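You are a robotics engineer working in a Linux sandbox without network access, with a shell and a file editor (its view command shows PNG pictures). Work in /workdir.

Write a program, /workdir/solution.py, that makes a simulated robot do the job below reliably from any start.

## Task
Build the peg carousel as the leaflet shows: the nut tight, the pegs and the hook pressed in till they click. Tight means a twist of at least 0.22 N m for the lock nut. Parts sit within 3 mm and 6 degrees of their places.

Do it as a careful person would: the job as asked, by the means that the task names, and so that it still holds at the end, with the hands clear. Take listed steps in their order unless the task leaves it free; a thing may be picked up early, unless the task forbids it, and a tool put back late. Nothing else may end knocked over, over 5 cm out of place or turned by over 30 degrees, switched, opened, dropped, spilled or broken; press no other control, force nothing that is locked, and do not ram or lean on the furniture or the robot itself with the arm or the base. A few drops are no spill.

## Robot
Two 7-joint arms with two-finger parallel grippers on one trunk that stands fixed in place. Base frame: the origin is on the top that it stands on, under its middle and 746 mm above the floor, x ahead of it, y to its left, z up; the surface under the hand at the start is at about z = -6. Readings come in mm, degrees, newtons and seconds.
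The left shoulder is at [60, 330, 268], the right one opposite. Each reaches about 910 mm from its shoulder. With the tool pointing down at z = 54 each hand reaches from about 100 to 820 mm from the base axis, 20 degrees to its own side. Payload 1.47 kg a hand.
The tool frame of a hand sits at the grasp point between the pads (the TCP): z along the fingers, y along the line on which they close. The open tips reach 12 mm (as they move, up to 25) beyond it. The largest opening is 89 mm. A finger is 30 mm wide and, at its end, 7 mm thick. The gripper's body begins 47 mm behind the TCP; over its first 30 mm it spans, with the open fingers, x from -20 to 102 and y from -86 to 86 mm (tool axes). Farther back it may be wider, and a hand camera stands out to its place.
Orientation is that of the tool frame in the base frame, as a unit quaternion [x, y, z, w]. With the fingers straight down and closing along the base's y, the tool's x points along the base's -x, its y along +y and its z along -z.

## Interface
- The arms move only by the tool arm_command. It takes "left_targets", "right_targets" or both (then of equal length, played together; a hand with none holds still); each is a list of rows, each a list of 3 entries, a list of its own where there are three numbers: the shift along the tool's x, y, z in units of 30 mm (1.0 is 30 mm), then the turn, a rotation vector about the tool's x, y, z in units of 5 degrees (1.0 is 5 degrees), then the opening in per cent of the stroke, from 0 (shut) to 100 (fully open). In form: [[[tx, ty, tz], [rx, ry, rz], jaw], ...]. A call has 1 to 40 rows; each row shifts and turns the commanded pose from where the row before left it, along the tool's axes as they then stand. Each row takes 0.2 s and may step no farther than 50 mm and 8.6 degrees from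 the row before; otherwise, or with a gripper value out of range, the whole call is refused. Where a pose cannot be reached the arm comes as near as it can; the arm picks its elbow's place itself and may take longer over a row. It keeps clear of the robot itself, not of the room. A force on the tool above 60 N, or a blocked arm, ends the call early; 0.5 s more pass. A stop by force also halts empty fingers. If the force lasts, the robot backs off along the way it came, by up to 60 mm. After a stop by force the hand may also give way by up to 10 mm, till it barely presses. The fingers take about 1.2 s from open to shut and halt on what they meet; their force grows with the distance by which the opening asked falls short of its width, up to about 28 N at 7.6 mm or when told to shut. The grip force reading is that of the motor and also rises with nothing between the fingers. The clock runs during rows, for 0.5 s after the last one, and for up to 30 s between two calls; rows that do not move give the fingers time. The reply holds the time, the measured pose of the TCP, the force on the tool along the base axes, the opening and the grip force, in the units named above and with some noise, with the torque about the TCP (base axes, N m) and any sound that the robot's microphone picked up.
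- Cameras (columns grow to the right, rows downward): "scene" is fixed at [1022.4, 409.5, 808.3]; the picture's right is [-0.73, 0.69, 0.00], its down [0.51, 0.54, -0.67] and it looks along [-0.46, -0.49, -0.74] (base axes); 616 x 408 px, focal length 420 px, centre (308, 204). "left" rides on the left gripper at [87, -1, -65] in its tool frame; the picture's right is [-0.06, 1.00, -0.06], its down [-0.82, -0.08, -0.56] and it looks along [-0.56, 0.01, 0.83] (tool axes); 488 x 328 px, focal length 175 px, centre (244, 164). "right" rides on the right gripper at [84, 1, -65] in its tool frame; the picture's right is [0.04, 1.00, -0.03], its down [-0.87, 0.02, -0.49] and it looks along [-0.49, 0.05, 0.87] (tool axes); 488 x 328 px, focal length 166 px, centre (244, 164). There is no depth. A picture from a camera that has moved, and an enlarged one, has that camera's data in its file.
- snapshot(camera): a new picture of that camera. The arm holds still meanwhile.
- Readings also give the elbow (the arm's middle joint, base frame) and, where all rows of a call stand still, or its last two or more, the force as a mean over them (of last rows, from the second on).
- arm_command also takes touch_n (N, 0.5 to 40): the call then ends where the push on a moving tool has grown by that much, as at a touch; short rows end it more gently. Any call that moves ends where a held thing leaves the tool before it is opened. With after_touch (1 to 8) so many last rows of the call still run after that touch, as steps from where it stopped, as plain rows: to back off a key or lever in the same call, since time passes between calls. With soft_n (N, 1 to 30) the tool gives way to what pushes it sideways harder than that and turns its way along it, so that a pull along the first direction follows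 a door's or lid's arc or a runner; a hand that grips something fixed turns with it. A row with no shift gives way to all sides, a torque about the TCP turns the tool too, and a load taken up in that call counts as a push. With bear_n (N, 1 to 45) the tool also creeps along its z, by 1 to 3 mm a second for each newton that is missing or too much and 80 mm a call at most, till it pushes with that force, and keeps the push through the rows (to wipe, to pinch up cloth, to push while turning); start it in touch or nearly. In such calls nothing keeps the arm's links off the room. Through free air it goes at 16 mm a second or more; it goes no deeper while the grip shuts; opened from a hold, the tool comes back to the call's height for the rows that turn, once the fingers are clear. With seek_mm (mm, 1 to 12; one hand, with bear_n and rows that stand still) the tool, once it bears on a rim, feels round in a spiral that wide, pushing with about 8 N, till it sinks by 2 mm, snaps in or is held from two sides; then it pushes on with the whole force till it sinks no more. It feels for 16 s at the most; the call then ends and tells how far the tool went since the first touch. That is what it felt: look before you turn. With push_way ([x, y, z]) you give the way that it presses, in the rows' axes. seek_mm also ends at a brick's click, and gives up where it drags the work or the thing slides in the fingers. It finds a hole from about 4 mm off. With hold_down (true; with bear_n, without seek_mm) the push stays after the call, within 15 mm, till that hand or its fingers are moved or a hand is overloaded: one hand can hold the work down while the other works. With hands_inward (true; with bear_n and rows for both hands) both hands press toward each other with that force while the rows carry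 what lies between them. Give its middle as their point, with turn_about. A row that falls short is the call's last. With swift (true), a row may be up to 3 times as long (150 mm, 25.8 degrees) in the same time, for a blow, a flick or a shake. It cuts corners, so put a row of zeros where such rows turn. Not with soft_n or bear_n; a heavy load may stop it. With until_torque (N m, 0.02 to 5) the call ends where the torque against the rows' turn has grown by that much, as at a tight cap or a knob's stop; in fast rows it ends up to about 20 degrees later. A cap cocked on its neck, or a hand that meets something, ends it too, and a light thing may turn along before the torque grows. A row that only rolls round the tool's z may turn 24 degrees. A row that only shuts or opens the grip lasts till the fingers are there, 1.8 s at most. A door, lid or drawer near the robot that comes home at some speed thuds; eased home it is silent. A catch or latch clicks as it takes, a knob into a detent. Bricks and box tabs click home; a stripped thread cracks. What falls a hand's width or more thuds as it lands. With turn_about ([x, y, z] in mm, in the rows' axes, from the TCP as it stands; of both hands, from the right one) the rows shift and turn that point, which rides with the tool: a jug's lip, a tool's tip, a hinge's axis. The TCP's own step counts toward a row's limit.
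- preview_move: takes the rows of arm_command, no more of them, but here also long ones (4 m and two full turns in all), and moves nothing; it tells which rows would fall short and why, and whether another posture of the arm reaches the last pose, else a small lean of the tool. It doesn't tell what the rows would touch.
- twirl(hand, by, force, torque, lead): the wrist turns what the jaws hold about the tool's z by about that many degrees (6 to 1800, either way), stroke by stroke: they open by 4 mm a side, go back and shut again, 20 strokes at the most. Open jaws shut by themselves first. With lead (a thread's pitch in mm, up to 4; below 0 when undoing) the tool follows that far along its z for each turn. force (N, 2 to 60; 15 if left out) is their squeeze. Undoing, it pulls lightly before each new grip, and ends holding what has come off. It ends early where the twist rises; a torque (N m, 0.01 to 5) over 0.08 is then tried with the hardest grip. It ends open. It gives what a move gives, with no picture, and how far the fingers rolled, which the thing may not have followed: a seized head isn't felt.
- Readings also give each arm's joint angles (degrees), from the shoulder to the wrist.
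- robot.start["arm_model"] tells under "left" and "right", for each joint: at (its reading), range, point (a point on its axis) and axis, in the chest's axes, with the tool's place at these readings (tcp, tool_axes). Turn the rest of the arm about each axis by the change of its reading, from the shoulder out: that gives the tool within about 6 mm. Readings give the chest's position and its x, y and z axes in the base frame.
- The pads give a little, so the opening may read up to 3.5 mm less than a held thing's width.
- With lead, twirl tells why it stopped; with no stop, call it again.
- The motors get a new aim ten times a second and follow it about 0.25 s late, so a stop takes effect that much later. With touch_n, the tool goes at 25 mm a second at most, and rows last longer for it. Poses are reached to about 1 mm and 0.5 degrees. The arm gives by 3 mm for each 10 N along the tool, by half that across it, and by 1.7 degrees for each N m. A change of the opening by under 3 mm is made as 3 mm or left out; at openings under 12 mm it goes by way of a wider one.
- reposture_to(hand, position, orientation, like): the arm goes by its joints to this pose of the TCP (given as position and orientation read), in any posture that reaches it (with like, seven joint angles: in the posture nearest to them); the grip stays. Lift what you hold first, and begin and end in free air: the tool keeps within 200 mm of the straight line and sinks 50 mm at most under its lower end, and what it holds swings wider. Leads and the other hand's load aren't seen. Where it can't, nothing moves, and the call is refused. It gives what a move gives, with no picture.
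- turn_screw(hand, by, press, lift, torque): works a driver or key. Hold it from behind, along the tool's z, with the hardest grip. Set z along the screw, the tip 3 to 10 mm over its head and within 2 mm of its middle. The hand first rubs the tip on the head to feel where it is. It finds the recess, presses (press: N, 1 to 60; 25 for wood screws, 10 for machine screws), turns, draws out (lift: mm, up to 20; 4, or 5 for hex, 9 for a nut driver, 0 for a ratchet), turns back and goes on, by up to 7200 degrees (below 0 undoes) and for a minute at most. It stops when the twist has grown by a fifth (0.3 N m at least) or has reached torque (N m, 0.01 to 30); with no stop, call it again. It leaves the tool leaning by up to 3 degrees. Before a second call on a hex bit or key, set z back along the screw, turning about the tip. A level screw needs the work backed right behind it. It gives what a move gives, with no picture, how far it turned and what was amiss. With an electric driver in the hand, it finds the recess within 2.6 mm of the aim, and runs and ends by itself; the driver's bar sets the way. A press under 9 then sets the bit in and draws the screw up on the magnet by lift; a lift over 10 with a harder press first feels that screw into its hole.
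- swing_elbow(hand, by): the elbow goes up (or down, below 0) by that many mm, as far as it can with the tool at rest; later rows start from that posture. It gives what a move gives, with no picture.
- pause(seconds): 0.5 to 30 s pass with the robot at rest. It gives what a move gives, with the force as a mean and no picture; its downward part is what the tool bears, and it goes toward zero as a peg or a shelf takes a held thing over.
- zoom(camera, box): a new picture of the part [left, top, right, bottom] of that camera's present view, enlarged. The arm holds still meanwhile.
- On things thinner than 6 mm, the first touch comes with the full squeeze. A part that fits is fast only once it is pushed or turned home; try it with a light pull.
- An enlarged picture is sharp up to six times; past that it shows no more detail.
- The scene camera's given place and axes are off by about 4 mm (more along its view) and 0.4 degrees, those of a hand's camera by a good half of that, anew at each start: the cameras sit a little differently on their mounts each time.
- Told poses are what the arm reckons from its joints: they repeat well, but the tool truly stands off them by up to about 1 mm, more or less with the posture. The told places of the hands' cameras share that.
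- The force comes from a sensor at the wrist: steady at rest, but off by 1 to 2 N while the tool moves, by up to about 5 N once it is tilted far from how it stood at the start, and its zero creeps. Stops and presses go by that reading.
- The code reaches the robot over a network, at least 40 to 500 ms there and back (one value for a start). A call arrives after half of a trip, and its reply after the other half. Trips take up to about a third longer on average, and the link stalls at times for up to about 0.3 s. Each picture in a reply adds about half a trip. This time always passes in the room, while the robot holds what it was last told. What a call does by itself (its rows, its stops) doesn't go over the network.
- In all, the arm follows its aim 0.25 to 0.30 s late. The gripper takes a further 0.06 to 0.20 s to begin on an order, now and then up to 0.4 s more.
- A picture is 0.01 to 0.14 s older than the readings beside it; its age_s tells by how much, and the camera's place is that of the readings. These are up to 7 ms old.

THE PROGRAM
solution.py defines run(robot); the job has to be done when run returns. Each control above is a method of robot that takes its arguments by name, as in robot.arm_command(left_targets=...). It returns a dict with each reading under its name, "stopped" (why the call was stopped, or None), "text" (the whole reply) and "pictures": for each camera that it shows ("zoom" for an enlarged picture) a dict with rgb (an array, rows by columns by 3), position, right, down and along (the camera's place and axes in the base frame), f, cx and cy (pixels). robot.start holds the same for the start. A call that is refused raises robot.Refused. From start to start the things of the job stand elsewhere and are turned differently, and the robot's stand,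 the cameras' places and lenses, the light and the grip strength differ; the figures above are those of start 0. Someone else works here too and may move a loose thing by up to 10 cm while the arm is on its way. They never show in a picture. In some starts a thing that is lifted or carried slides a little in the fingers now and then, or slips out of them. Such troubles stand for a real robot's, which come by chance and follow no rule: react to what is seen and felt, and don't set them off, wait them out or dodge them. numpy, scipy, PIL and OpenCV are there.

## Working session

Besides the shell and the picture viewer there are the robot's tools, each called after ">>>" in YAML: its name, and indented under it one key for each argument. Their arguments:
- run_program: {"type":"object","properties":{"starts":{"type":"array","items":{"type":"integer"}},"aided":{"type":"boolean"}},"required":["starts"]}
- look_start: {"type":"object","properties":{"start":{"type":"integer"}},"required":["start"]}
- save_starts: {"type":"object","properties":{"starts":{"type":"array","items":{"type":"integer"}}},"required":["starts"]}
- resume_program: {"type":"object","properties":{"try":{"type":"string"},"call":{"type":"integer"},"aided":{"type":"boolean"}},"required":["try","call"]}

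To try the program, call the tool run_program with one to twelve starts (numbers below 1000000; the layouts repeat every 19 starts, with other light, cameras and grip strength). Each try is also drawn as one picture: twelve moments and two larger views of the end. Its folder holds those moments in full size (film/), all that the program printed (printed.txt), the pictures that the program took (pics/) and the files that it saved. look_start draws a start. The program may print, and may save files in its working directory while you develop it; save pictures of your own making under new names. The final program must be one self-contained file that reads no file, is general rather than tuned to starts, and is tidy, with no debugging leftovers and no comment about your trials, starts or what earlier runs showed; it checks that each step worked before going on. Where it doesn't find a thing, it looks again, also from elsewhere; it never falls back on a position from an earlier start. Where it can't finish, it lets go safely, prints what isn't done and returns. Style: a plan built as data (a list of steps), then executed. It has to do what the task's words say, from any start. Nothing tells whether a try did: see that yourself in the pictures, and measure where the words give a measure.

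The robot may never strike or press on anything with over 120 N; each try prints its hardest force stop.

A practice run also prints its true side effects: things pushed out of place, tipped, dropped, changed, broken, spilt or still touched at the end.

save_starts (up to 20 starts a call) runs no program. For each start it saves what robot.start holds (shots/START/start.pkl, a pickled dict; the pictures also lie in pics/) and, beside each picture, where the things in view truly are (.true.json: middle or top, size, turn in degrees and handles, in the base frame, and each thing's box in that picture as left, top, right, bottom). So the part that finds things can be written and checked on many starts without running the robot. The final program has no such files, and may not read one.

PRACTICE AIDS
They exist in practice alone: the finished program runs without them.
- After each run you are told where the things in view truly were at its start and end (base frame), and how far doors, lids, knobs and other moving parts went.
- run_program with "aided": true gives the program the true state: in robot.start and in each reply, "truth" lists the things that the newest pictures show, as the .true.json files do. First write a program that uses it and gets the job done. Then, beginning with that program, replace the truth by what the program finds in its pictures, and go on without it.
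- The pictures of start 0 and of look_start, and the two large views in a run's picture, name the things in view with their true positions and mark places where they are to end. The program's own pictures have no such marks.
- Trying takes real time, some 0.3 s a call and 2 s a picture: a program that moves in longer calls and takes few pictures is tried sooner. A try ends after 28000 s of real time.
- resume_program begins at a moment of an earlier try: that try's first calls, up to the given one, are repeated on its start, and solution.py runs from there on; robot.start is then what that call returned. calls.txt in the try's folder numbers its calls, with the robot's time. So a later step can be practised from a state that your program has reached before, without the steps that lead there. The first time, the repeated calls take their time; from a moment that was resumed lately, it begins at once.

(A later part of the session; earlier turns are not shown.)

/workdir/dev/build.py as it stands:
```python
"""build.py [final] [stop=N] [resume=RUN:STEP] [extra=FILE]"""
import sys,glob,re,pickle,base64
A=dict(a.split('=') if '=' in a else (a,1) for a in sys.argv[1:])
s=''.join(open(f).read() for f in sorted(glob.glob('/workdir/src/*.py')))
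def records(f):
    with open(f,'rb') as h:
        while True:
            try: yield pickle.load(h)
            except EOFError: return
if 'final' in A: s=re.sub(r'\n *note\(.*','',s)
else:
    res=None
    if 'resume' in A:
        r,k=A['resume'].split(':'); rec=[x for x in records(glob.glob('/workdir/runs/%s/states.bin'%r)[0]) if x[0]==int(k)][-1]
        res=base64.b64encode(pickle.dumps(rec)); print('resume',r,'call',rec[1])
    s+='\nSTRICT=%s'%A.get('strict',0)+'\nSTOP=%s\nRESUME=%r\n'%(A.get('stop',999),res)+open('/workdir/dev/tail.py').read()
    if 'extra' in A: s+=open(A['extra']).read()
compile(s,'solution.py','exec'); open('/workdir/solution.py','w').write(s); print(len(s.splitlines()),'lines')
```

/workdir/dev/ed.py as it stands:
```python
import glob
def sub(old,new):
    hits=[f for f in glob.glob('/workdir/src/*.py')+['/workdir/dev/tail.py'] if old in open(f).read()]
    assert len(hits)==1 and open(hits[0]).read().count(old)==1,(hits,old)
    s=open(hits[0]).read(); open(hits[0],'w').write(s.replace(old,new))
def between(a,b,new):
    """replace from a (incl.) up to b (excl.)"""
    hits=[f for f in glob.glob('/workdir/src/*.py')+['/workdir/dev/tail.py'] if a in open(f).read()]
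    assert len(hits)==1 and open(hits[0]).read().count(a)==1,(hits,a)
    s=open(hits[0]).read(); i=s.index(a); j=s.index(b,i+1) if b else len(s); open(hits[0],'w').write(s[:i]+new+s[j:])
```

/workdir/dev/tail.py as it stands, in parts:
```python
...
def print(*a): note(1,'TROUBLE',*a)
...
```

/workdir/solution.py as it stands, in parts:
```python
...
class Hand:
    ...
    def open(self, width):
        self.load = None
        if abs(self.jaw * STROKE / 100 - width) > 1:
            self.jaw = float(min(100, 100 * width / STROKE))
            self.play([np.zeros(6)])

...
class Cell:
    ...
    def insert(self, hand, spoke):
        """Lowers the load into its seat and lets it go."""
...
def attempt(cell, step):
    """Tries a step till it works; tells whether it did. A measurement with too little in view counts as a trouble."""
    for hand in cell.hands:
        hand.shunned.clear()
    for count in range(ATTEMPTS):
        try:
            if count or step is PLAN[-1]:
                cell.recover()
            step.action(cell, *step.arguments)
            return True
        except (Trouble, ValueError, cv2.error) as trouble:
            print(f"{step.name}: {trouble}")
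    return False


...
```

```bash
cd /workdir && cat src/b_shapes.py src/d_parts.py
```

```text
# ---------------------------------------------------------------- shapes

class Shape:
    """A union of boxes and cylinders; each has a pose, half sizes and the corners it is drawn with."""

    def __init__(self, poses, halves, rounds, corners):
        self.poses, self.halves, self.rounds, self.corners = poses, halves, rounds, corners

    def __getitem__(self, which):
        return Shape(self.poses[which], self.halves[which], self.rounds[which], self.corners[which])

    @cached_property
    def bounds(self):
        return self.corners.min(1), self.corners.max(1)

    def at(self, T):
        return Shape(T @ self.poses, self.halves, self.rounds, apply(T, self.corners))

    def local(self, points):
        return (np.reshape(points, (1, -1, 3)) - self.poses[:, None, :3, 3]) @ self.poses[:, :3, :3]

    def distances(self, points):
        """Signed distance of each point from each piece."""
        p = np.abs(self.local(points))
        d = p - self.halves[:, None]
        r = self.rounds
        d[r, :, 0] = np.hypot(p[r, :, 0], p[r, :, 1]) - self.halves[r, None, 0]
        d[r, :, 1] = -1e3
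        x, y, z = d.transpose(2, 0, 1)
        outside = np.maximum(x, 0) ** 2 + np.maximum(y, 0) ** 2 + np.maximum(z, 0) ** 2
        return np.sqrt(outside) + np.minimum(np.maximum(np.maximum(x, y), z), 0)

    def distance(self, points, within=40.0):
        """Signed distance of each point from the whole, capped at `within`."""
        flat = np.reshape(points, (-1, 3))
        out = np.empty(len(flat))
        for k in range(0, len(flat), 1500):
            some = flat[k:k + 1500]
            near = ((self.bounds[0] < some.max(0) + within) & (self.bounds[1] > some.min(0) - within)).all(1)
            out[k:k + 1500] = self[near].distances(some).min(0, initial=within)
        return out.reshape(np.shape(points)[:-1])

    def clearance(self, poses, points, within=20.0):
        """For each pose, how near the points come to the shape when they are set there."""
        poses = np.reshape(poses, (-1, 4, 4))
        return self.distance(points @ poses[:, :3, :3].transpose(0, 2, 1) + poses[:, None, :3, 3], within).min(1)

    def hides(self, points, eye):
        """Which points cannot be seen from the eye."""
        if len(points) > 3000:
            return np.concatenate([self.hides(some, eye) for some in np.array_split(points, 2)])
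        start = self.local(eye)
        way = self.local(points) - start + 1e-9
        a, b = (-self.halves[:, None] - start) / way, (self.halves[:, None] - start) / way
        enter, leave = np.minimum(a, b).max(2), np.maximum(a, b).min(2)
        return ((enter < leave) & (enter > 0) & (enter < 1 - 6 / norm(points - eye, axis=1))).any(0)

    def skin(self, pitch):
        """Points spread over the surface."""
        out = []
        for T, half, is_round in zip(self.poses, self.halves, self.rounds):
            steps = [np.linspace(-1, 1, int(np.ceil(2 * h / pitch)) + 1) for h in half]
            p = lattice(*steps)
            p = p[np.abs(p).max(1) == 1]
            if is_round:
                p[:, :2] *= (np.abs(p[:, :2]).max(1) / (norm(p[:, :2], axis=1) + 1e-9))[:, None]
            out.append(apply(T, p * half))
        out = np.concatenate(out)
        return out[np.unique(np.round(out / (0.4 * pitch)), axis=0, return_index=True)[1]]


def union(*shapes):
    return Shape(*(np.concatenate([getattr(s, name) for s in shapes])
                   for name in ("poses", "halves", "rounds", "corners")))


def box(x, y, z, taper=(1, 1), is_round=False):
    """A piece over the ranges given (one number: plus and minus it); taper scales its first z face."""
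    span = np.array([(-v, v) if np.isscalar(v) else v for v in (x, y, z)], float)
    middle, half = span.mean(1), (span[:, 1] - span[:, 0]) / 2
    angle = np.radians(np.arange(7.5, 360, 15))
    rim = np.c_[np.cos(angle), np.sin(angle)]
    rim = rim if is_round else np.sign(rim)
    corners = np.r_[np.c_[rim * taper, -np.ones(len(rim))], np.c_[rim, np.ones(len(rim))]] * half + middle
    return Shape(pose(middle)[None], np.abs(half)[None], np.array([is_round]), corners[None])


def disc(radius, z, taper=1.0):
    return box(radius, radius, z, (taper, taper), True)


def ring(inner, outer, z, count):
    chord = np.tan(np.pi / count)
    piece = box((-z[1], -z[0]), outer * chord, (inner, outer), (1, inner / outer)).at(turn(y=90))
    return union(*(piece.at(turn(z=360 * k / count)) for k in range(count)))


def wire(radius, path):
    """A round wire along (x, z) points."""
    path = np.array(path, float)
    return union(*(disc(radius, (-0.5, norm(b - a) + 0.5)).at(shift(a[0], 0, a[1]) @ turn(y=heading((b - a)[::-1])))
                   for a, b in zip(path, path[1:])))


def both_sides(shape):
    return union(shape, shape.at(turn(z=180)))


NOTHING = box(0, 0, 0)[:0]

# The jig, in the board's frame: origin on the hub's top, x toward the peg rack, y toward the robot.
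MAT_TOP, TABLE_TOP, TABLE_EDGE, STUD_TOP = -60.0, -72.0, -192.0, 32.5
SOCKET_RADIUS, SOCKET_HALF = 24.0, 5.3
GROUND = union(box(900, 900, (-200, TABLE_TOP)), box(330, 135, (-200, MAT_TOP)))
BEYOND = union(box((585, 999), 999, 999), box((-999, -720), 999, 999))   # the room past the table's ends
JIG = union(
    ring(89, 95, (MAT_TOP, 0), 20), disc(40, (MAT_TOP, -8)), disc(36, (-8, 0)),
    disc(8, (0, 7.5)), disc(4, (0, 20)), disc(3, (0, STUD_TOP)),
    box((-308, -284), 120, (MAT_TOP, -42)), box((-208, -198), 120, (MAT_TOP, -42)),
    box((174, 322), (-54, 124), (-8, 0)), box((174, 180), (-54, 124), (MAT_TOP, 0)),
    box((316, 322), (-54, 124), (MAT_TOP, 0)), disc(3, (MAT_TOP, -48)).at(shift(272, -112)))

# The arm, as balls of radius LIMB: from a joint, so far along one joint's axis and so far outward along another's.
LIMB = 50
LIMBS = np.array([(1, 2, far, 1, out) for far, out in ((0, -82), (45, -82), (92, -80), (100, -35), (130, 0), (190, 0), (260, -10))]
                 + [(3, 3, 0, 3, out) for out in (-15, 55)]
                 + [(5, 4, far, 3, out) for far, out in ((-265, 55), (-265, 0), (-200, 0), (-140, 0))]
                 + [(5, 4, far, 5, out) for far, out in ((-70, 35), (0, 35), (0, -10))] + [(6, 6, -115, 6, 0)])

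# The gripper, in the tool's frame.
STROKE = 88.8
PALM = union(box((-21, 28), 51, (-100, -47)), box(37, 51, (-155, -100)), box((-56, -32), 17, (-120, -82)),
             box((74, 112), 18, (-100, -64)), box((28, 84), 18, (-124, -90)), box(40, (-40, 52), (-190, -155)),
             disc(50, (-300, -190)))
PALM_POINTS = np.r_[PALM[:5].skin(18), PALM[5:].skin(40)]


def tip(width):
    """How far the fingertips reach beyond the TCP at this opening."""
    return np.sqrt(54.7 ** 2 - (35 - (88.9 - width) / 2) ** 2) - 30


def on_tiptoe(tilt, width):
    """The tool's pose when it leans about its closing line, with the lowest edge of the fingertips at the origin."""
    return DOWN @ turn(y=tilt) @ shift(16 * np.sign(tilt), 0, -tip(width))


def fingers(width):
    finger = union(box(16, (0, 6.5), (-40, 0)), box(9, (6.5, 13.5), (-40, -9)), box(14, (0, 18), (-60, -39)),
                   box(8, (18, 30), (-62, -46)), box(8, (30, 52 - 0.12 * width), (-72, -57)))
    return both_sides(finger.at(shift(0, width / 2, tip(width))))


@lru_cache(None)
def hand_points(width):
    """Points on the fingers and on the rest of the gripper."""
    ends = both_sides(box(16, (0, 6.5), (-4, 0)).at(shift(0, width / 2, tip(width))))
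    return np.r_[fingers(width).skin(9), ends.skin(4)], PALM_POINTS


@lru_cache(None)
def hand_outposts(width):
    """A few of the gripper's points, for a quick first test."""
    finger = [(x, y, 0) for x in (-16, -5, 5, 16) for y in (0, 6.5)] + [(0, 45, -60)]
    finger += [(side * x, y, z) for side in (-1, 1) for x, y, z in ((9, 13.5, -9), (16, 3, -40), (14, 18, -42),
                                                                    (14, 9, -54), (14, 9, -60))]
    finger = np.array(finger) + (0, width / 2, tip(width))
    return np.r_[finger, finger * (1, -1, 1), [(-21, 0, -47), (28, 0, -47), (-56, 0, -82), (112, 0, -64)]]


# ---------------------------------------------------------------- the parts

EYES = (47.2, 93.0)
OPENINGS, RELEASE = (16, 8), 8   # how much wider than a part the fingers open
THREAD_START, NUT_HOME, HOOK_HOME, LEAD = 16.0, 8.0, 22.5, 1.25

# A pair of faces to pinch: the frame's y is the closing line. A round one has the part's z as its axis.
Pinch = namedtuple("Pinch", "frame width is_round cost")
Grips = namedtuple("Grips", "tools pinches costs groups seats passes")


@dataclass(eq=False)
class Kind:
    """What is known of a kind of part, in its own frame (z up when it is built in)."""

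    name: str
    colour: str
    count: int
    shape: Shape
    bulk: Shape      # a simpler shape that holds it
    anchor: tuple    # a point well inside it
    stances: list    # the ways it may lie, apart from its heading
    homes: list      # its places in a rack
    pinches: list    # the first is the one to seat it by
    spins: range     # the turns about its z that give the same assembly
    entry: float     # how far above its seat it first meets the carousel
    bed: Shape       # what it sits on there
    lean: float      # how far the tool may lean while it seats it

    def __post_init__(self):
        self.skin = self.shape.skin(5)
        self.middle = (self.skin.min(0) + self.skin.max(0)) / 2
        self.is_round = len(self.spins) > 6
        self.proof = 0.5 if self.colour == "yellow" else 0.6   # the share of its outline that must show
        self.top = self.shape[self.shape.bounds[1][:, 2] > 1]


@dataclass(eq=False)
class Part:
    kind: Kind
    T: np.ndarray
    pinch: Pinch = None
    racked: bool = False
    clicked: bool = False
    misses: int = 0

    @property
    def bulk(self):
        return self.kind.bulk.at(self.T)

    @property
    def skin(self):
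        return apply(self.T, self.kind.skin)

    @property
    def middle(self):
        return apply(self.T, self.kind.middle)


ARM = Kind(
    "arm", "blue", 6,
    shape=union(box((-6, 37), 6, (0, 8)), box((57, 83), 6, (0, 8)), box(5, 5, (-15, 0)),
                *(ring(7.5, 12.4, (0, 8), 12).at(shift(x)) for x in EYES)),
    bulk=union(box((-6, 93), 6, (0, 8)), box(5, 5, (-15, 0)), *(disc(12.6, (0, 8)).at(shift(x)) for x in EYES)),
    anchor=(66, 0, 4),
    stances=[turn(y=pitch) @ turn(x=roll) for roll in (0, 90, 180, 270) for pitch in (-14, 0, 14)],
    homes=[shift(-296.3, y, -41.7) for y in (-105, -63, -21, 21, 63, 105)],
    pinches=[Pinch(shift(16, 0, 4) @ DOWN, 12, False, 0),
             Pinch(shift(EYES[1], 0, 4) @ DOWN, 25, True, 0.5),
             Pinch(shift(EYES[0], 0, 4) @ DOWN, 25, True, 3),
             Pinch(shift(88, 0, 4) @ turn(x=90), 8, False, 0)],
    spins=range(1), entry=15, lean=30,
    bed=union(JIG, *(box((18, 130), 7, (0, 8)).at(turn(z=yaw)) for yaw in (-60, 60))).at(shift(-SOCKET_RADIUS)))
NUT = Kind(
    "lock nut", "pale", 1,
    shape=union(disc(26.5, (0, 3.5)), disc(17.7, (0, 13))), bulk=union(disc(26.5, (0, 3.5)), disc(18, (0, 13))),
    anchor=(0, 0, 5), stances=[turn(), turn(x=180), turn(x=138)], homes=[],
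    pinches=[Pinch(shift(z=8.5) @ DOWN, 36, True, 0), Pinch(shift(z=2) @ DOWN, 53, True, 3)],
    spins=range(0, 360, 15), entry=16.5, bed=disc(60, (-20, 0)), lean=30)
PEG_STANCES = ((76, 10), (76, 80), (94, 10), (94, 80), (45, 45), (0, 0))
YELLOW, RED = (Kind(
    colour + " peg", colour, 6,
    shape=union(disc(10, (0, 10)), disc(10, (12, 10), 0.8), disc(7.4, (-8, 0)), box(6, 4, (-42, -8)),
                box(6, 4, (-54, -42), (0.5, 1))),
    bulk=union(disc(10, (0, 12)), disc(7.4, (-8, 0)), disc(6.3, (-54, -8))),
    anchor=(0, 0, -12), stances=[turn(y=lean) @ turn(z=roll) for lean, roll in PEG_STANCES],
    homes=[shift(x, y) for y in (-34, 104, 12, 58) for x in (200, 248, 296)],
    pinches=[Pinch(shift(z=5) @ DOWN, 20, True, 0), Pinch(shift(z=-30) @ DOWN, 8, True, 0),
             Pinch(shift(z=-21) @ turn(x=90), 66, False, 2)],
    spins=range(0, 360, 15), entry=54, bed=disc(14, (-20, 0)), lean=45) for colour in ("yellow", "red"))
HOOK_SHAPE = union(disc(9, (0, 22.5)), wire(3, [(0, 22), (0, 29)] + [(20.5 * np.cos(a), 57 + 20.5 * np.sin(a))
                                                                    for a in np.radians(np.linspace(212, -12, 11))]))
HOOK = Kind(
    "hook", "blue", 1, shape=HOOK_SHAPE, bulk=HOOK_SHAPE, anchor=(0, 0, 12),
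    stances=[turn()] + [turn(x=lean) @ turn(z=face) for lean in (84, 98) for face in (0, 180)], homes=[],
    pinches=[Pinch(shift(z=50) @ DOWN, 6, False, 0), Pinch(shift(z=11) @ turn(z=90) @ DOWN, 18, True, 0),
             Pinch(shift(z=57) @ turn(z=90) @ DOWN, 46, False, 2)],
    spins=range(0, 360, 180), entry=10, bed=disc(60, (-20, 0)), lean=30)
KINDS = (ARM, NUT, YELLOW, RED, HOOK)


def pad_places(kind, pinch):
    """Pitch, side and depth of the fingertips at which the pads lie on a pinch alone, and what they cover of it."""
    plane = lattice(range(-22, 23), [pinch.width / 2 - 0.5], range(-32, 33))
    faces = plane[kind.shape.distance(apply(pinch.frame, plane)) < 0]
    whole = apply(inv(pinch.frame), kind.shape.skin(2))
    for pitch in range(0, 360, 15):
        (face_x, _, face_z), (x, y, z) = (apply(turn(y=-pitch), points).T for points in (faces, whole))
        wide = np.abs(y) > pinch.width / 2 + 0.8
        for side, depth in product(range(-20, 21, 4), (-14, -8, -4, -1.5, 0, 1.3, 2.6, 4, 6, 8, 11, 14)):
            on = (np.abs(face_x - side) < 14.5) & (face_z < depth - 0.5) & (face_z > depth - 39)
            if on.sum() < 13 or (wide & (np.abs(x - side) < 18) & (z < depth + 1.5)).any() or z.min() < depth - 62:
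                continue
            if not pinch.is_round or min(faces[on, 0].max(), -faces[on, 0].min()) >= 2:
                yield pitch, side, depth, on.sum(), abs(face_x[on].mean() - side) + 0.4 * (depth - face_z[on].mean())


@lru_cache(None)
def grips(kind):
    """All tool poses that hold a part, in its frame; which of them can seat it, and which can pass it on."""
    out, first = [], kind.pinches[0]
    wanted = box(16, first.width / 2 + 15, (-70, 3)).at(first.frame)
    for index, pinch in enumerate(kind.pinches):
        places, outposts = list(pad_places(kind, pinch)), hand_outposts(pinch.width)
        plenty = min(170, max(place[3] for place in places))
        for (pitch, side, depth, area, off), flip in product(places, (0, 1)):
            tool = pinch.frame @ turn(y=pitch) @ shift(side, 0, depth - tip(pinch.width)) @ turn(z=180 * flip)
            seats = (index == 0 and abs(wrap(pitch)) <= kind.lean and area > 0.5 * plenty
                     and kind.bed.clearance(tool, np.r_[outposts, hand_outposts(pinch.width + RELEASE)])[0] > 1.2)
            passes = wanted.clearance(tool, outposts)[0] > 3
            if area > 0.3 * plenty:
                cost = pinch.cost + 4 * nearness(area, plenty) + 0.05 * off
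                out.append((tool, index, cost, 1000 * index + pitch + flip, seats, passes))
    return Grips(*(np.array(column) for column in zip(*out)))


def levelled(T, pinch):
    """The pose into which level pads turn a part that lies askew."""
    frame = T @ pinch.frame
    if abs(frame[2, 1]) > 0.65:
        return T
    pitch = 15 * round(heading((frame[2, 2], -frame[2, 0])) / 15)
    return pose(frame[:3, 3]) @ turn(z=heading(frame[:, 1]) - 90) @ turn(y=pitch) @ inv(pinch.frame)


def squared(held, pinch):
    """A part's pose in the tool's frame, set as the shut pads make it lie."""
    frame = held @ pinch.frame
    line = frame[:3, 1] * np.sign(frame[1, 1])
    if pinch.is_round:
        line = np.array([0, 1, 0]) - held[1, 2] * held[:3, 2]
    spin = Rotation.align_vectors([(0, 1, 0)], [line])[0].as_matrix()
    return pose(frame[:3, 3] * (1, 0, 1), spin @ frame[:3, :3]) @ inv(pinch.frame)
```

```bash
cd /workdir && cat src/c_photo.py src/e_find.py
```

```text
# ---------------------------------------------------------------- pictures

# For each colour: a range of tints, and how surely they count as that colour. Pale is white that may lie in shadow.
SURENESS = {"blue": ((0.17, 0.57), (0, 1)), "red": ((0.15, 0.55), (0, 1)), "yellow": ((0.08, 0.43), (0, 1)),
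            "white": ((-1, 0), (0, 1)), "pale": ((-1.7, 0), (-0.7, 1))}


def camera_pose(picture):
    axes = np.c_[picture["right"], picture["down"], picture["along"]]
    return pose(picture["position"], Rotation.from_matrix(axes).as_matrix())


class Photo:
    """A picture with its camera, its palette and the known things that may stand in the view."""

    def __init__(self, rgb, f, centre, T, white=(255, 255, 255), wood=None, screens=NOTHING):
        self.rgb, self.f, self.centre, self.T = rgb, f, np.asarray(centre) - 0.5, T
        self.white, self.wood, self.screens = np.float32(white), wood, screens
        self.size = np.array(rgb.shape[1::-1])
        self.scores = {}

    def behind(self, shape):
        """The same photo, with one more thing that may stand in its view."""
        twin = copy(self)
        twin.screens = union(self.screens, shape)
        return twin

    def project(self, points):
        d = (np.asarray(points) - self.T[:3, 3]) @ self.T[:3, :3]
        return d[..., :2] / np.maximum(d[..., 2:], 5) * self.f + self.centre

    def scale(self, points):
        """Pixels per mm at these points."""
        return self.f / np.maximum((points - self.T[:3, 3]) @ self.T[:3, 2], 5)

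    def sees(self, points):
        pixels = self.project(points)
        seen = ((pixels > 2) & (pixels < self.size - 3)).all(1)
        if seen.any():
            drawn = self.project(self.screens.corners)
            near = ((drawn.min(1) < pixels[seen].max(0)) & (drawn.max(1) > pixels[seen].min(0))).all(1)
            seen &= ~self.screens[near].hides(points, self.T[:3, 3])
        return seen

    def at(self, image, points):
        """An image's values at those of the points that are in view."""
        return sample(image, [self.project(points)])[0, self.sees(points)]

    def paint(self, image, shape, value, grow=0):
        """Fills the shape's silhouette in an image of the picture's size."""
        for corners in np.int32(np.clip(self.project(shape.corners), -2e4, 2e4) * 8):
            hull = cv2.convexHull(corners)
            cv2.fillConvexPoly(image, hull, value, shift=3)
            if grow:
                cv2.polylines(image, [hull], True, value, 2 * grow, shift=3)
        return image

    def layers(self, colour):
        """Per pixel, how surely it has the colour, and a plain measure of it to place edges by."""
        if colour not in self.scores:
            self.scores.clear()
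            rgb = cv2.GaussianBlur(self.rgb / self.white, (0, 0), 0.7)
            sure = np.interp(tint(np.log(rgb.clip(max=1 if colour == "pale" else 9) + 0.05), colour), *SURENESS[colour])
            if colour in ("red", "yellow"):
                like_wood = np.clip(chroma(rgb) @ self.wood / norm(self.wood) ** 2, 0, 1.25)[..., None] * self.wood
                sure = np.minimum(sure, np.maximum(norm(chroma(rgb) - like_wood, axis=2) / 0.12 - 0.4, 0.28))
            if colour == "yellow":
                rgb[..., 2] *= np.exp(self.wood[1])
            self.scores[colour] = np.float32(np.dstack([sure, tint(rgb, colour)]))
        return self.scores[colour]

    def score(self, colour):
        return np.maximum(self.layers(colour)[..., 0], 0)


def chroma(rgb):
    """The logarithms of red over green and of green over blue."""
    return -np.diff(np.log(rgb + 0.05))


def tint(rgb, colour):
    r, g, b = np.moveaxis(rgb, -1, 0)
    if colour == "blue":
        return b - r
    if colour == "red":
        return r - g - 0.8 * np.maximum(g - b, 0)
    return g - b - np.abs(r - g) if colour == "yellow" else g - 1.5 * np.abs(r - b)


def sample(image, pixels):
    pixels = np.float32(pixels)
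    return cv2.remap(image, pixels[..., 0], pixels[..., 1], cv2.INTER_LINEAR)


def find_edges(layers, pixels, normals, reach):
    """Along each outward normal, the offset and depth of the best fall in colour within reach."""
    span = int(np.ceil(reach)) + 6
    steps = np.arange(-span, span + 1.0)
    sure, plain = np.moveaxis(sample(layers, pixels[:, None] + steps[:, None] * normals[:, None]), -1, 0)
    fall = sure[:, 3:-6] - sure[:, 8:-1]
    best = (fall * (1 - 0.5 * (steps[4:-5] / span) ** 2)).argmax(1)
    window = best[:, None] + np.arange(8)
    slope = np.take_along_axis(plain[:, :-1] - plain[:, 1:], window, 1)
    slope = np.maximum(slope - 0.35 * slope.max(1, keepdims=True), 1e-6)
    return (slope * (steps[window] + 0.5)).sum(1) / slope.sum(1), fall[np.arange(len(best)), best]


def fit_edges(outline, images, T, photos, slack, reaches):
    """Moves a pose till its outline lies on the edges in the photos.

    slack is the expected error along and about the thing's own axes; each photo may show it a little swollen
    and shifted. Returns the pose and, for each point of the outline in view, how well it met an edge.
    """
    first, step = T, np.zeros(6 + 3 * len(photos))
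    for reach in reaches:
        rows, errors, depths = [], [], []
        for k, (photo, image) in enumerate(zip(photos, images)):
            points, normals = outline(T, photo)
            if len(points) < 8:
                continue
            pixels, scale = photo.project(points), photo.scale(points)
            offset, depth = find_edges(image, pixels, normals, reach * scale.mean())
            way = np.c_[normals, -((pixels - photo.centre) * normals).sum(1) / photo.f] @ photo.T[:3, :3].T @ T[:3, :3]
            spin = np.radians(np.cross(apply(inv(T), points), way))
            flaws = np.c_[np.ones(len(points)), 0.003 * photo.f * normals] / scale[:, None]
            rows.append(np.c_[way, spin, np.kron(np.arange(len(photos)) == k, flaws)])
            errors.append(offset / scale)
            depths.append(depth)
        if not rows:
            return T, np.zeros(1)
        A, b, firm = np.concatenate(rows), np.concatenate(errors), np.clip(np.concatenate(depths) * 4 - 0.4, 0, 1)
        stiff = 1 / np.r_[slack, np.ones(3 * len(photos))] ** 2
        pull = stiff * np.r_[untwist(inv(T) @ first), np.zeros(3 * len(photos))]
        step[:6] = 0
        for width in (reach, reach / 2, reach / 4):
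            weight = 0.3 * firm / (1 + ((b - A @ step) / width) ** 2) ** 2
            step = np.linalg.solve((A.T * weight) @ A + np.diag(stiff), (A.T * weight) @ b + pull)
        T = T @ twist(step)
    return T, firm / (1 + ((b - A @ step) / 1.1) ** 4)


def silhouette(shape, pitch, T, photo):
    """Points in view on the outline of a shape at a pose, and their outward normals in the picture."""
    shape = shape.at(T)
    hulls = [corners[cv2.convexHull(np.float32(pixels), returnPoints=False)[:, 0]]
             for corners, pixels in zip(shape.corners, photo.project(shape.corners))]
    starts, ends = np.concatenate(hulls), np.concatenate([np.roll(hull, -1, 0) for hull in hulls])
    run = np.r_[0, np.cumsum(norm(ends - starts, axis=1))]
    part, edge = np.modf(np.interp(np.arange(pitch / 2, run[-1], pitch), run, np.arange(len(run))))
    starts, ends = starts[edge.astype(int)], ends[edge.astype(int)]
    points, along = starts + part[:, None] * (ends - starts), photo.project(ends) - photo.project(starts)
    normals = np.c_[along[:, 1], -along[:, 0]] / (norm(along, axis=1)[:, None] + 1e-9)
    filled = photo.paint(np.zeros(photo.rgb.shape[:2], np.uint8), shape, 255)
    keep = sample(filled, [photo.project(points) + 2.5 * normals])[0] < 60
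    glare = sample(photo.rgb, [photo.project(points) + side * normals for side in (-3, 3)])[..., 1].min(0) > 228
    keep &= ~glare | (np.arange(len(points)) % 4 == 0)   # where both sides are burnt out, the outline counts less
    keep[keep] = photo.sees(points[keep])
    return points[keep], normals[keep]


def socket_outline(T, photo):
    """The rims of the hub's six sockets, with normals that point into them."""
    sides = [T @ turn(z=60 * k) @ shift(SOCKET_RADIUS) @ turn(z=90 * j) for k in range(6) for j in range(4)]
    rim = np.c_[np.ones(6), np.linspace(-0.7, 0.7, 6), np.zeros(6)] * SOCKET_HALF
    points, ahead = (np.concatenate([apply(S, rim + (0, dy, 0)) for S in sides]) for dy in (0, 0.1))
    along, seen = photo.project(ahead) - photo.project(points), photo.sees(points)
    return points[seen], (np.c_[along[:, 1], -along[:, 0]] / norm(along, axis=1)[:, None])[seen]


def spot_hub(photo, middle, half, pitch, yaws):
    """The best match of the hub's top on the level patch round a point: its quality and pose."""
    steps = np.arange(-half, half, pitch)
    grid = np.stack(np.broadcast_arrays(steps[:, None], steps, 0), -1) + middle
    flat = sample(np.float32(photo.rgb.min(2)), photo.project(grid))
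    n = int(52 / pitch)
    x, y = np.mgrid[-n:n + 1, -n:n + 1] * pitch
    found = []
    for yaw in yaws:
        radius, angle = np.hypot(x, y), np.radians(wrap(heading((x, y)) - yaw, 60))
        socket = np.maximum(np.abs(radius * np.cos(angle) - SOCKET_RADIUS), np.abs(radius * np.sin(angle)))
        model = cv2.GaussianBlur(np.float32((radius < 36) & (socket > SOCKET_HALF)), (0, 0), 1)
        match = cv2.matchTemplate(flat, model, cv2.TM_CCOEFF_NORMED)
        match[cv2.matchTemplate(flat, model, cv2.TM_CCOEFF) < 20 * model.var() * model.size] = 0
        i, j = np.unravel_index(match.argmax(), match.shape)
        found.append((match[i, j], pose(grid[i + n, j + n]) @ turn(z=yaw)))
    return max(found, key=lambda item: item[0])


def measure_hub(photo, near):
    """The hub's pose from one close picture, the colour of its top and the quality of the fit."""
    T = spot_hub(photo, near, 85, 0.8, np.arange(60, 120, 4))[1]
    lands = [apply(T @ turn(z=30 + 60 * k), [(r, 0, 0) for r in (20, 24, 28, 31)]) for k in range(6)]
    white = np.median(sample(photo.rgb, photo.project(lands)), (0, 1))
    bright = np.float32(np.clip((photo.rgb.mean(2) / white.mean() - 0.45) / 0.5, 0, 1))
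    T, met = fit_edges(socket_outline, [np.dstack([bright, bright])], T, [photo], (30, 30, 30, 1, 1, 10), (3, 3, 2, 1, 0.7, 0.5))
    return T, white, met.mean()


# ---------------------------------------------------------------- finding things

LEAFLET_LEAN = shift(z=6) @ turn(x=-30)
LEAFLET = union(box(214, (-4, 12), (-6, 311)).at(LEAFLET_LEAN), box(200, (60, 150), (0, 100)))


def locate(part, photos, slack=(8, 8, 8, 20, 20, 20), reaches=(7, 5, 4, 3, 2, 1.5), pivot=None, shape=None):
    """A part's pose refined in the photos, and how well each point of its outline was met.

    slack holds along and about the axes of pivot, or else of the part at its middle.
    """
    kind = part.kind
    pivot = part.T @ pose(kind.middle) if pivot is None else pivot
    inner = inv(pivot) @ part.T
    drawn = (shape or kind.shape).at(inner)

    def outline(T, photo):
        points, normals = silhouette(drawn, 1.7, T, photo)
        if kind is NUT:
            face = 13 * (apply(inv(T @ inner), photo.T[:3, 3])[2] > 0)
            rim, outward = silhouette(disc(4.3, (face, face + 0.01)), 0.7, T @ inner, photo)
            return np.r_[points, rim], np.r_[normals, -outward]
        return points, normals

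    T, met = fit_edges(outline, [photo.layers(kind.colour) for photo in photos], pivot, photos, slack, reaches)
    return T @ inner, met


def shown(photos, colour, points):
    """How much of the colour the photos show at those of the points that they see."""
    values = np.concatenate([photo.at(photo.score(colour), points) for photo in photos])
    return values.mean() if len(values) else 0.0


def learn_palette(board, photos):
    """A camera's white, by the grey mat, and the chroma that the wooden table has for it."""
    def colours(points):
        return np.concatenate([photo.at(photo.rgb, points) for photo in photos])

    grey = np.median(colours(apply(board, lattice(range(-300, 301, 10), range(-120, 121, 20), [MAT_TOP]))), 0)
    white = np.float32(photos[0].white[1] * grey / grey[1] * (1.045, 1, 0.95))
    table = colours(apply(board, lattice(range(-380, 381, 10), (-175, -155), [TABLE_TOP])))
    return white, np.median(chroma(table / white), 0)


def find_leaflet(board, photos):
    """The leaflet's stand: a white sheet that rises from the table behind the board."""
    across = np.linspace(-200, 200, 12)
    inside = [(x, 0, 10) for x in across] + [(x, 0, z) for x in (-200, 200) for z in (30, 60, 90, 120)]
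    outside = [(x, -10, -6) for x in across] + [(x, 0, z) for x in (-225, 225) for z in (10, 20, 30, 40)]
    places = np.array([board @ shift(x, y, TABLE_TOP) for x in range(-160, 161, 8) for y in range(136, 250, 4)])
    places = np.concatenate([places @ turn(z=yaw) for yaw in range(-16, 17, 2)])
    score = 0
    for probes, sign in ((inside, 1), (outside, -1)):
        points = apply(LEAFLET_LEAN, probes) @ places[:, :3, :3].transpose(0, 2, 1) + places[:, None, :3, 3]
        score += sign * sum(sample(photo.score("white"), photo.project(points)).mean(1) for photo in photos)
    outline = partial(silhouette, box(210, (0, 3), (0, 297)).at(LEAFLET_LEAN), 8)
    return LEAFLET.at(fit_edges(outline, [photo.layers("white") for photo in photos], places[score.argmax()], photos,
                                (5, 5, 0.01, 0.01, 0.01, 2), (9, 9, 6, 3))[0])


def glimpse_leaflet(board, picture):
    """The leaflet's stand, roughly, from the fixed camera's picture."""
    photo = Photo(picture["rgb"], picture["f"], (picture["cx"], picture["cy"]), camera_pose(picture))
    sheet = apply(board @ shift(0, 185, TABLE_TOP) @ LEAFLET_LEAN, lattice(range(-120, 121, 8), [0], range(40, 200, 8)))
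    photo.white = np.float32(np.percentile(photo.at(photo.rgb, sheet), 70, axis=0))
    return find_leaflet(board, [photo])


def find_cloth(board, photos):
    """Boxes round wide things whose colour is much warmer than the table's."""
    grid = lattice(range(-630, 540, 6), range(-190, 320, 6), [-45])
    points, edge = apply(board, grid), apply(board, lattice(range(-380, 381, 10), (-175, -155), [TABLE_TOP]))
    votes = np.zeros(len(grid))
    warmth = [np.float32(np.log((photo.rgb[..., 0] + 6.0) / (photo.rgb[..., 2] + 6.0) * photo.white[2] / photo.white[0]))
              for photo in photos]
    wood = np.median(np.concatenate([photo.at(image, edge) for photo, image in zip(photos, warmth)]))
    for photo, image in zip(photos, warmth):
        votes += np.sign(sample(image, [photo.project(points)])[0] - wood - 0.25) * photo.sees(points)
    wide = cv2.morphologyEx(np.uint8(votes > 0).reshape(195, -1), cv2.MORPH_OPEN, np.ones((8, 8)))
    count, labels = cv2.connectedComponents(wide)
    spans = [np.percentile(grid[labels.ravel() == k], (0, 100), axis=0).T for k in range(1, count)]
    return [box(x + (inset, -inset), y + (inset, -inset), (TABLE_TOP, top)).at(board)
            for x, y, _ in spans for inset, top in ((-8, -25), (12, 10))]


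def find_racked(board, photos, known):
    """The parts that sit in their racks and are not yet known."""
    found = []
    for kind in KINDS:
        for home in kind.homes:
            part = Part(kind, board @ home, racked=True)
            if any(norm(other.middle - part.middle) < 10 for other in known + found):
                continue
            if shown(photos, kind.colour, part.skin[kind.skin[:, 2] > 4]) > 0.35:
                part.T, met = locate(part, photos, (1, 1, 0.1, 0.01, 0.01, 1), (4, 3, 2, 1.5), part.T, kind.top)
                if met.mean() > 0.63 and len(met) > 40 and norm(untwist(inv(board @ home) @ part.T)) < 3.5:
                    found.append(part)
    return found


@lru_cache(None)
def templates(kind, pitch):
    """For each stance and heading: the turn, and voxel offsets from the anchor inside and beside the part."""
    cloud = np.random.default_rng(0).uniform(kind.skin.min(0) - 14, kind.skin.max(0) + 14, (8000, 3))
    inside = cloud[kind.shape.distance(cloud) < -1.2][:40]
    out = []
    for stance in kind.stances:
        around, skin = apply(stance, cloud[:1500]), apply(stance, kind.skin)
        gap = norm(around[:, None, :2] - skin[::3, :2], axis=2).min(1)
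        beside = cloud[np.argsort(np.abs(gap - 10) + 0.2 * np.abs(around[:, 2] - skin[:, 2].mean()))[:20]]
        if kind is NUT:
            beside[:7] = (0, 0, 13 * (stance[2, 2] > 0))   # the mouth of its bore
        for yaw in range(0, 360, 60 if kind is NUT else 10):
            T = turn(z=yaw) @ stance
            out.append((T, np.round(apply(T, np.r_[inside, beside] - kind.anchor) / pitch).astype(int)))
    return tuple(np.array(column) for column in zip(*out))


def search(kind, scene, area, photos):
    """Finds parts of a kind in an area of the board, until none is missing or nothing more fits.

    The photos vote by colour for the voxels that they see; the part's templates that match the votes best are fitted.
    """
    board, known, solids, pitch, pad = scene.board, scene.parts, scene.solids, 3.0, 32
    low, high = np.array([*area, (TABLE_TOP + 2, 50)]).T
    counts = ((high - low) / pitch).astype(int)
    voxels = np.float32(apply(board, np.indices(counts).reshape(3, -1).T * pitch + low))
    pixels = [np.float32(photo.project(voxels)).reshape(counts[0], -1, 2) for photo in photos]
    coarse = voxels.reshape(*counts, 3)[::3, ::3, ::3] + 3
    says = np.float32([0.2 + photo.sees(coarse.reshape(-1, 3)).reshape(coarse.shape[:3]) for photo in photos])
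    says = [say[np.ix_(*(np.arange(count) // 3 for count in counts))] for say in says / np.maximum(says.sum(0), 3)]
    images = [cv2.GaussianBlur(photo.score(kind.colour), (0, 0), 1.5) for photo in photos]
    explained = [part.bulk for part in known if part.kind.colour == kind.colour] + scene.furniture
    if kind is NUT:
        explained.append(disc(37, (-10, 0)).at(board))
    found, failures, untried = [], 0, np.ones(len(voxels), bool)
    turns, offsets = templates(kind, pitch)
    weights, most = np.float32(np.r_[np.full(40, 1 / 40), np.full(20, -1 / 20)]), 50000 if kind is NUT else 1500
    while failures < (8 if kind is NUT else 4) and sum(part.kind is kind for part in known + found) < kind.count:
        for (photo, image), shape in product(zip(photos, images), explained):
            photo.paint(image, shape, 0, 3)
        votes = sum(say * sample(image, where).reshape(counts) for say, image, where in zip(says, images, pixels))
        relief = (votes - cv2.blur(votes, (31, 31))).ravel()
        seeds = np.flatnonzero((relief > 0.1) & untried)[::2]
        seeds = seeds[np.argsort(-relief[seeds])[:3 * most]]
        seeds = seeds[solids.distance(voxels[seeds]) > 1][:most] if len(seeds) else seeds
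        if len(seeds) == 0:
            break
        padded = np.pad(votes, pad, "edge")
        strides = np.array(padded.strides) // padded.itemsize
        flat = (np.array(np.unravel_index(seeds, counts)).T + pad) @ strides
        scores = np.array([padded.ravel()[flat[:, None] + offset @ strides] @ weights for offset in offsets])
        if kind is NUT:
            scores *= np.where(solids.distance(voxels[seeds] - (0, 0, 14)) < 0, 1, 0.7)
        spot = voxels[seeds[scores.max(0).argmax()]]
        scores *= norm(voxels[seeds] - spot, axis=1) < 50
        best = scores.max(1)
        of_each_stance = [row[best[row].argmax()] for row in np.arange(len(best)).reshape(len(kind.stances), -1)]
        fits = []
        for k in {*np.argsort(-best)[:4], *of_each_stance}:
            if best[k] > max(0.7 * best.max(), 0.1):
                T = pose(voxels[seeds[scores[k].argmax()]], board[:3, :3]) @ turns[k] @ inv(pose(kind.anchor))
                fits.append(locate(Part(kind, T), photos))
                if kind in (YELLOW, RED):
                    fits.append(locate(Part(kind, T @ shift(z=-42) @ turn(y=180)), photos))
        fits = [fit for fit in fits if solids.distance(apply(fit[0], kind.skin)).min() > -4]
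        T, met = max(fits, key=lambda fit: (fit[1] - 0.6).sum(), default=(None, np.zeros(1)))
        note(2, 'try', kind.name, best.max(), apply(inv(board), spot), len(fits), met.mean(), len(met))
        if met.mean() > kind.proof and len(met) > 60:
            found.append(Part(kind, locate(Part(kind, T), photos, reaches=(4, 3, 2, 1.5, 1))[0]))
            explained = [found[-1].bulk]
        else:
            failures += 1
            untried &= norm(voxels - spot, axis=1) > 25
    return found
```

```bash
cd /workdir && cat > tmp/lint.py <<'E'
import ast,sys,collections
src=open('/workdir/solution.py').read(); t=ast.parse(src)
loads=collections.Counter(n.id for n in ast.walk(t) if isinstance(n,ast.Name) and isinstance(n.ctx,ast.Load))
attrs=collections.Counter(n.attr for n in ast.walk(t) if isinstance(n,ast.Attribute) and isinstance(n.ctx,ast.Load))
for n in t.body:
    if isinstance(n,(ast.Import,ast.ImportFrom)):
        for a in n.names:
            if not loads[(a.asname or a.name)]: print('unused import',a.name)
    if isinstance(n,(ast.FunctionDef,ast.ClassDef)) and not loads[n.name]: print('unused',n.name)
    if isinstance(n,ast.Assign):
        for x in ast.walk(n):
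            if isinstance(x,ast.Name) and isinstance(x.ctx,ast.Store) and not loads[x.id] and x.id!='_': print('unused const',x.id)
    if isinstance(n,ast.ClassDef):
        for m in n.body:
            if isinstance(m,ast.FunctionDef) and not m.name.startswith('__') and not attrs[m.name]: print('unused method',n.name,m.name)
for f in ast.walk(t):
    if isinstance(f,ast.FunctionDef):
        L={n.id for n in ast.walk(f) if isinstance(n,ast.Name) and isinstance(n.ctx,ast.Load)}
        S={n.id for n in ast.walk(f) if isinstance(n,ast.Name) and isinstance(n.ctx,ast.Store)}|{a.arg for a in f.args.args}
        for v in S-L-{'_','self'}: print('unused local',f.name,v)
for n in ast.walk(t):
    if isinstance(n,ast.Attribute) and isinstance(n.ctx,ast.Store) and not attrs[n.attr]: print('unused attr',n.attr)
for i,l in enumerate(src.splitlines(),1):
    if len(l)>130: print('long',i,len(l))
E
python - <<'E'
import sys; sys.path.insert(0,'dev')
from ed import *
sub('''LIMBS = np.array([(1, 2, far, 1, out) for far, out in ((0, -82), (45, -82), (92, -80), (100, -35), (130, 0), (190, 0), (260, -10))]
''','''LIMBS = np.array([(1, 2, far, 1, out) for far, out in ((0, -82), (45, -82), (92, -80), (100, -35),
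                                                       (130, 0), (190, 0), (260, -10))]
''')
sub("except (Trouble, ValueError, cv2.error) as trouble:","except (Trouble, ValueError, LookupError, cv2.error) as trouble:")
E
python dev/build.py final && python tmp/lint.py
```

```text
2162 lines
```

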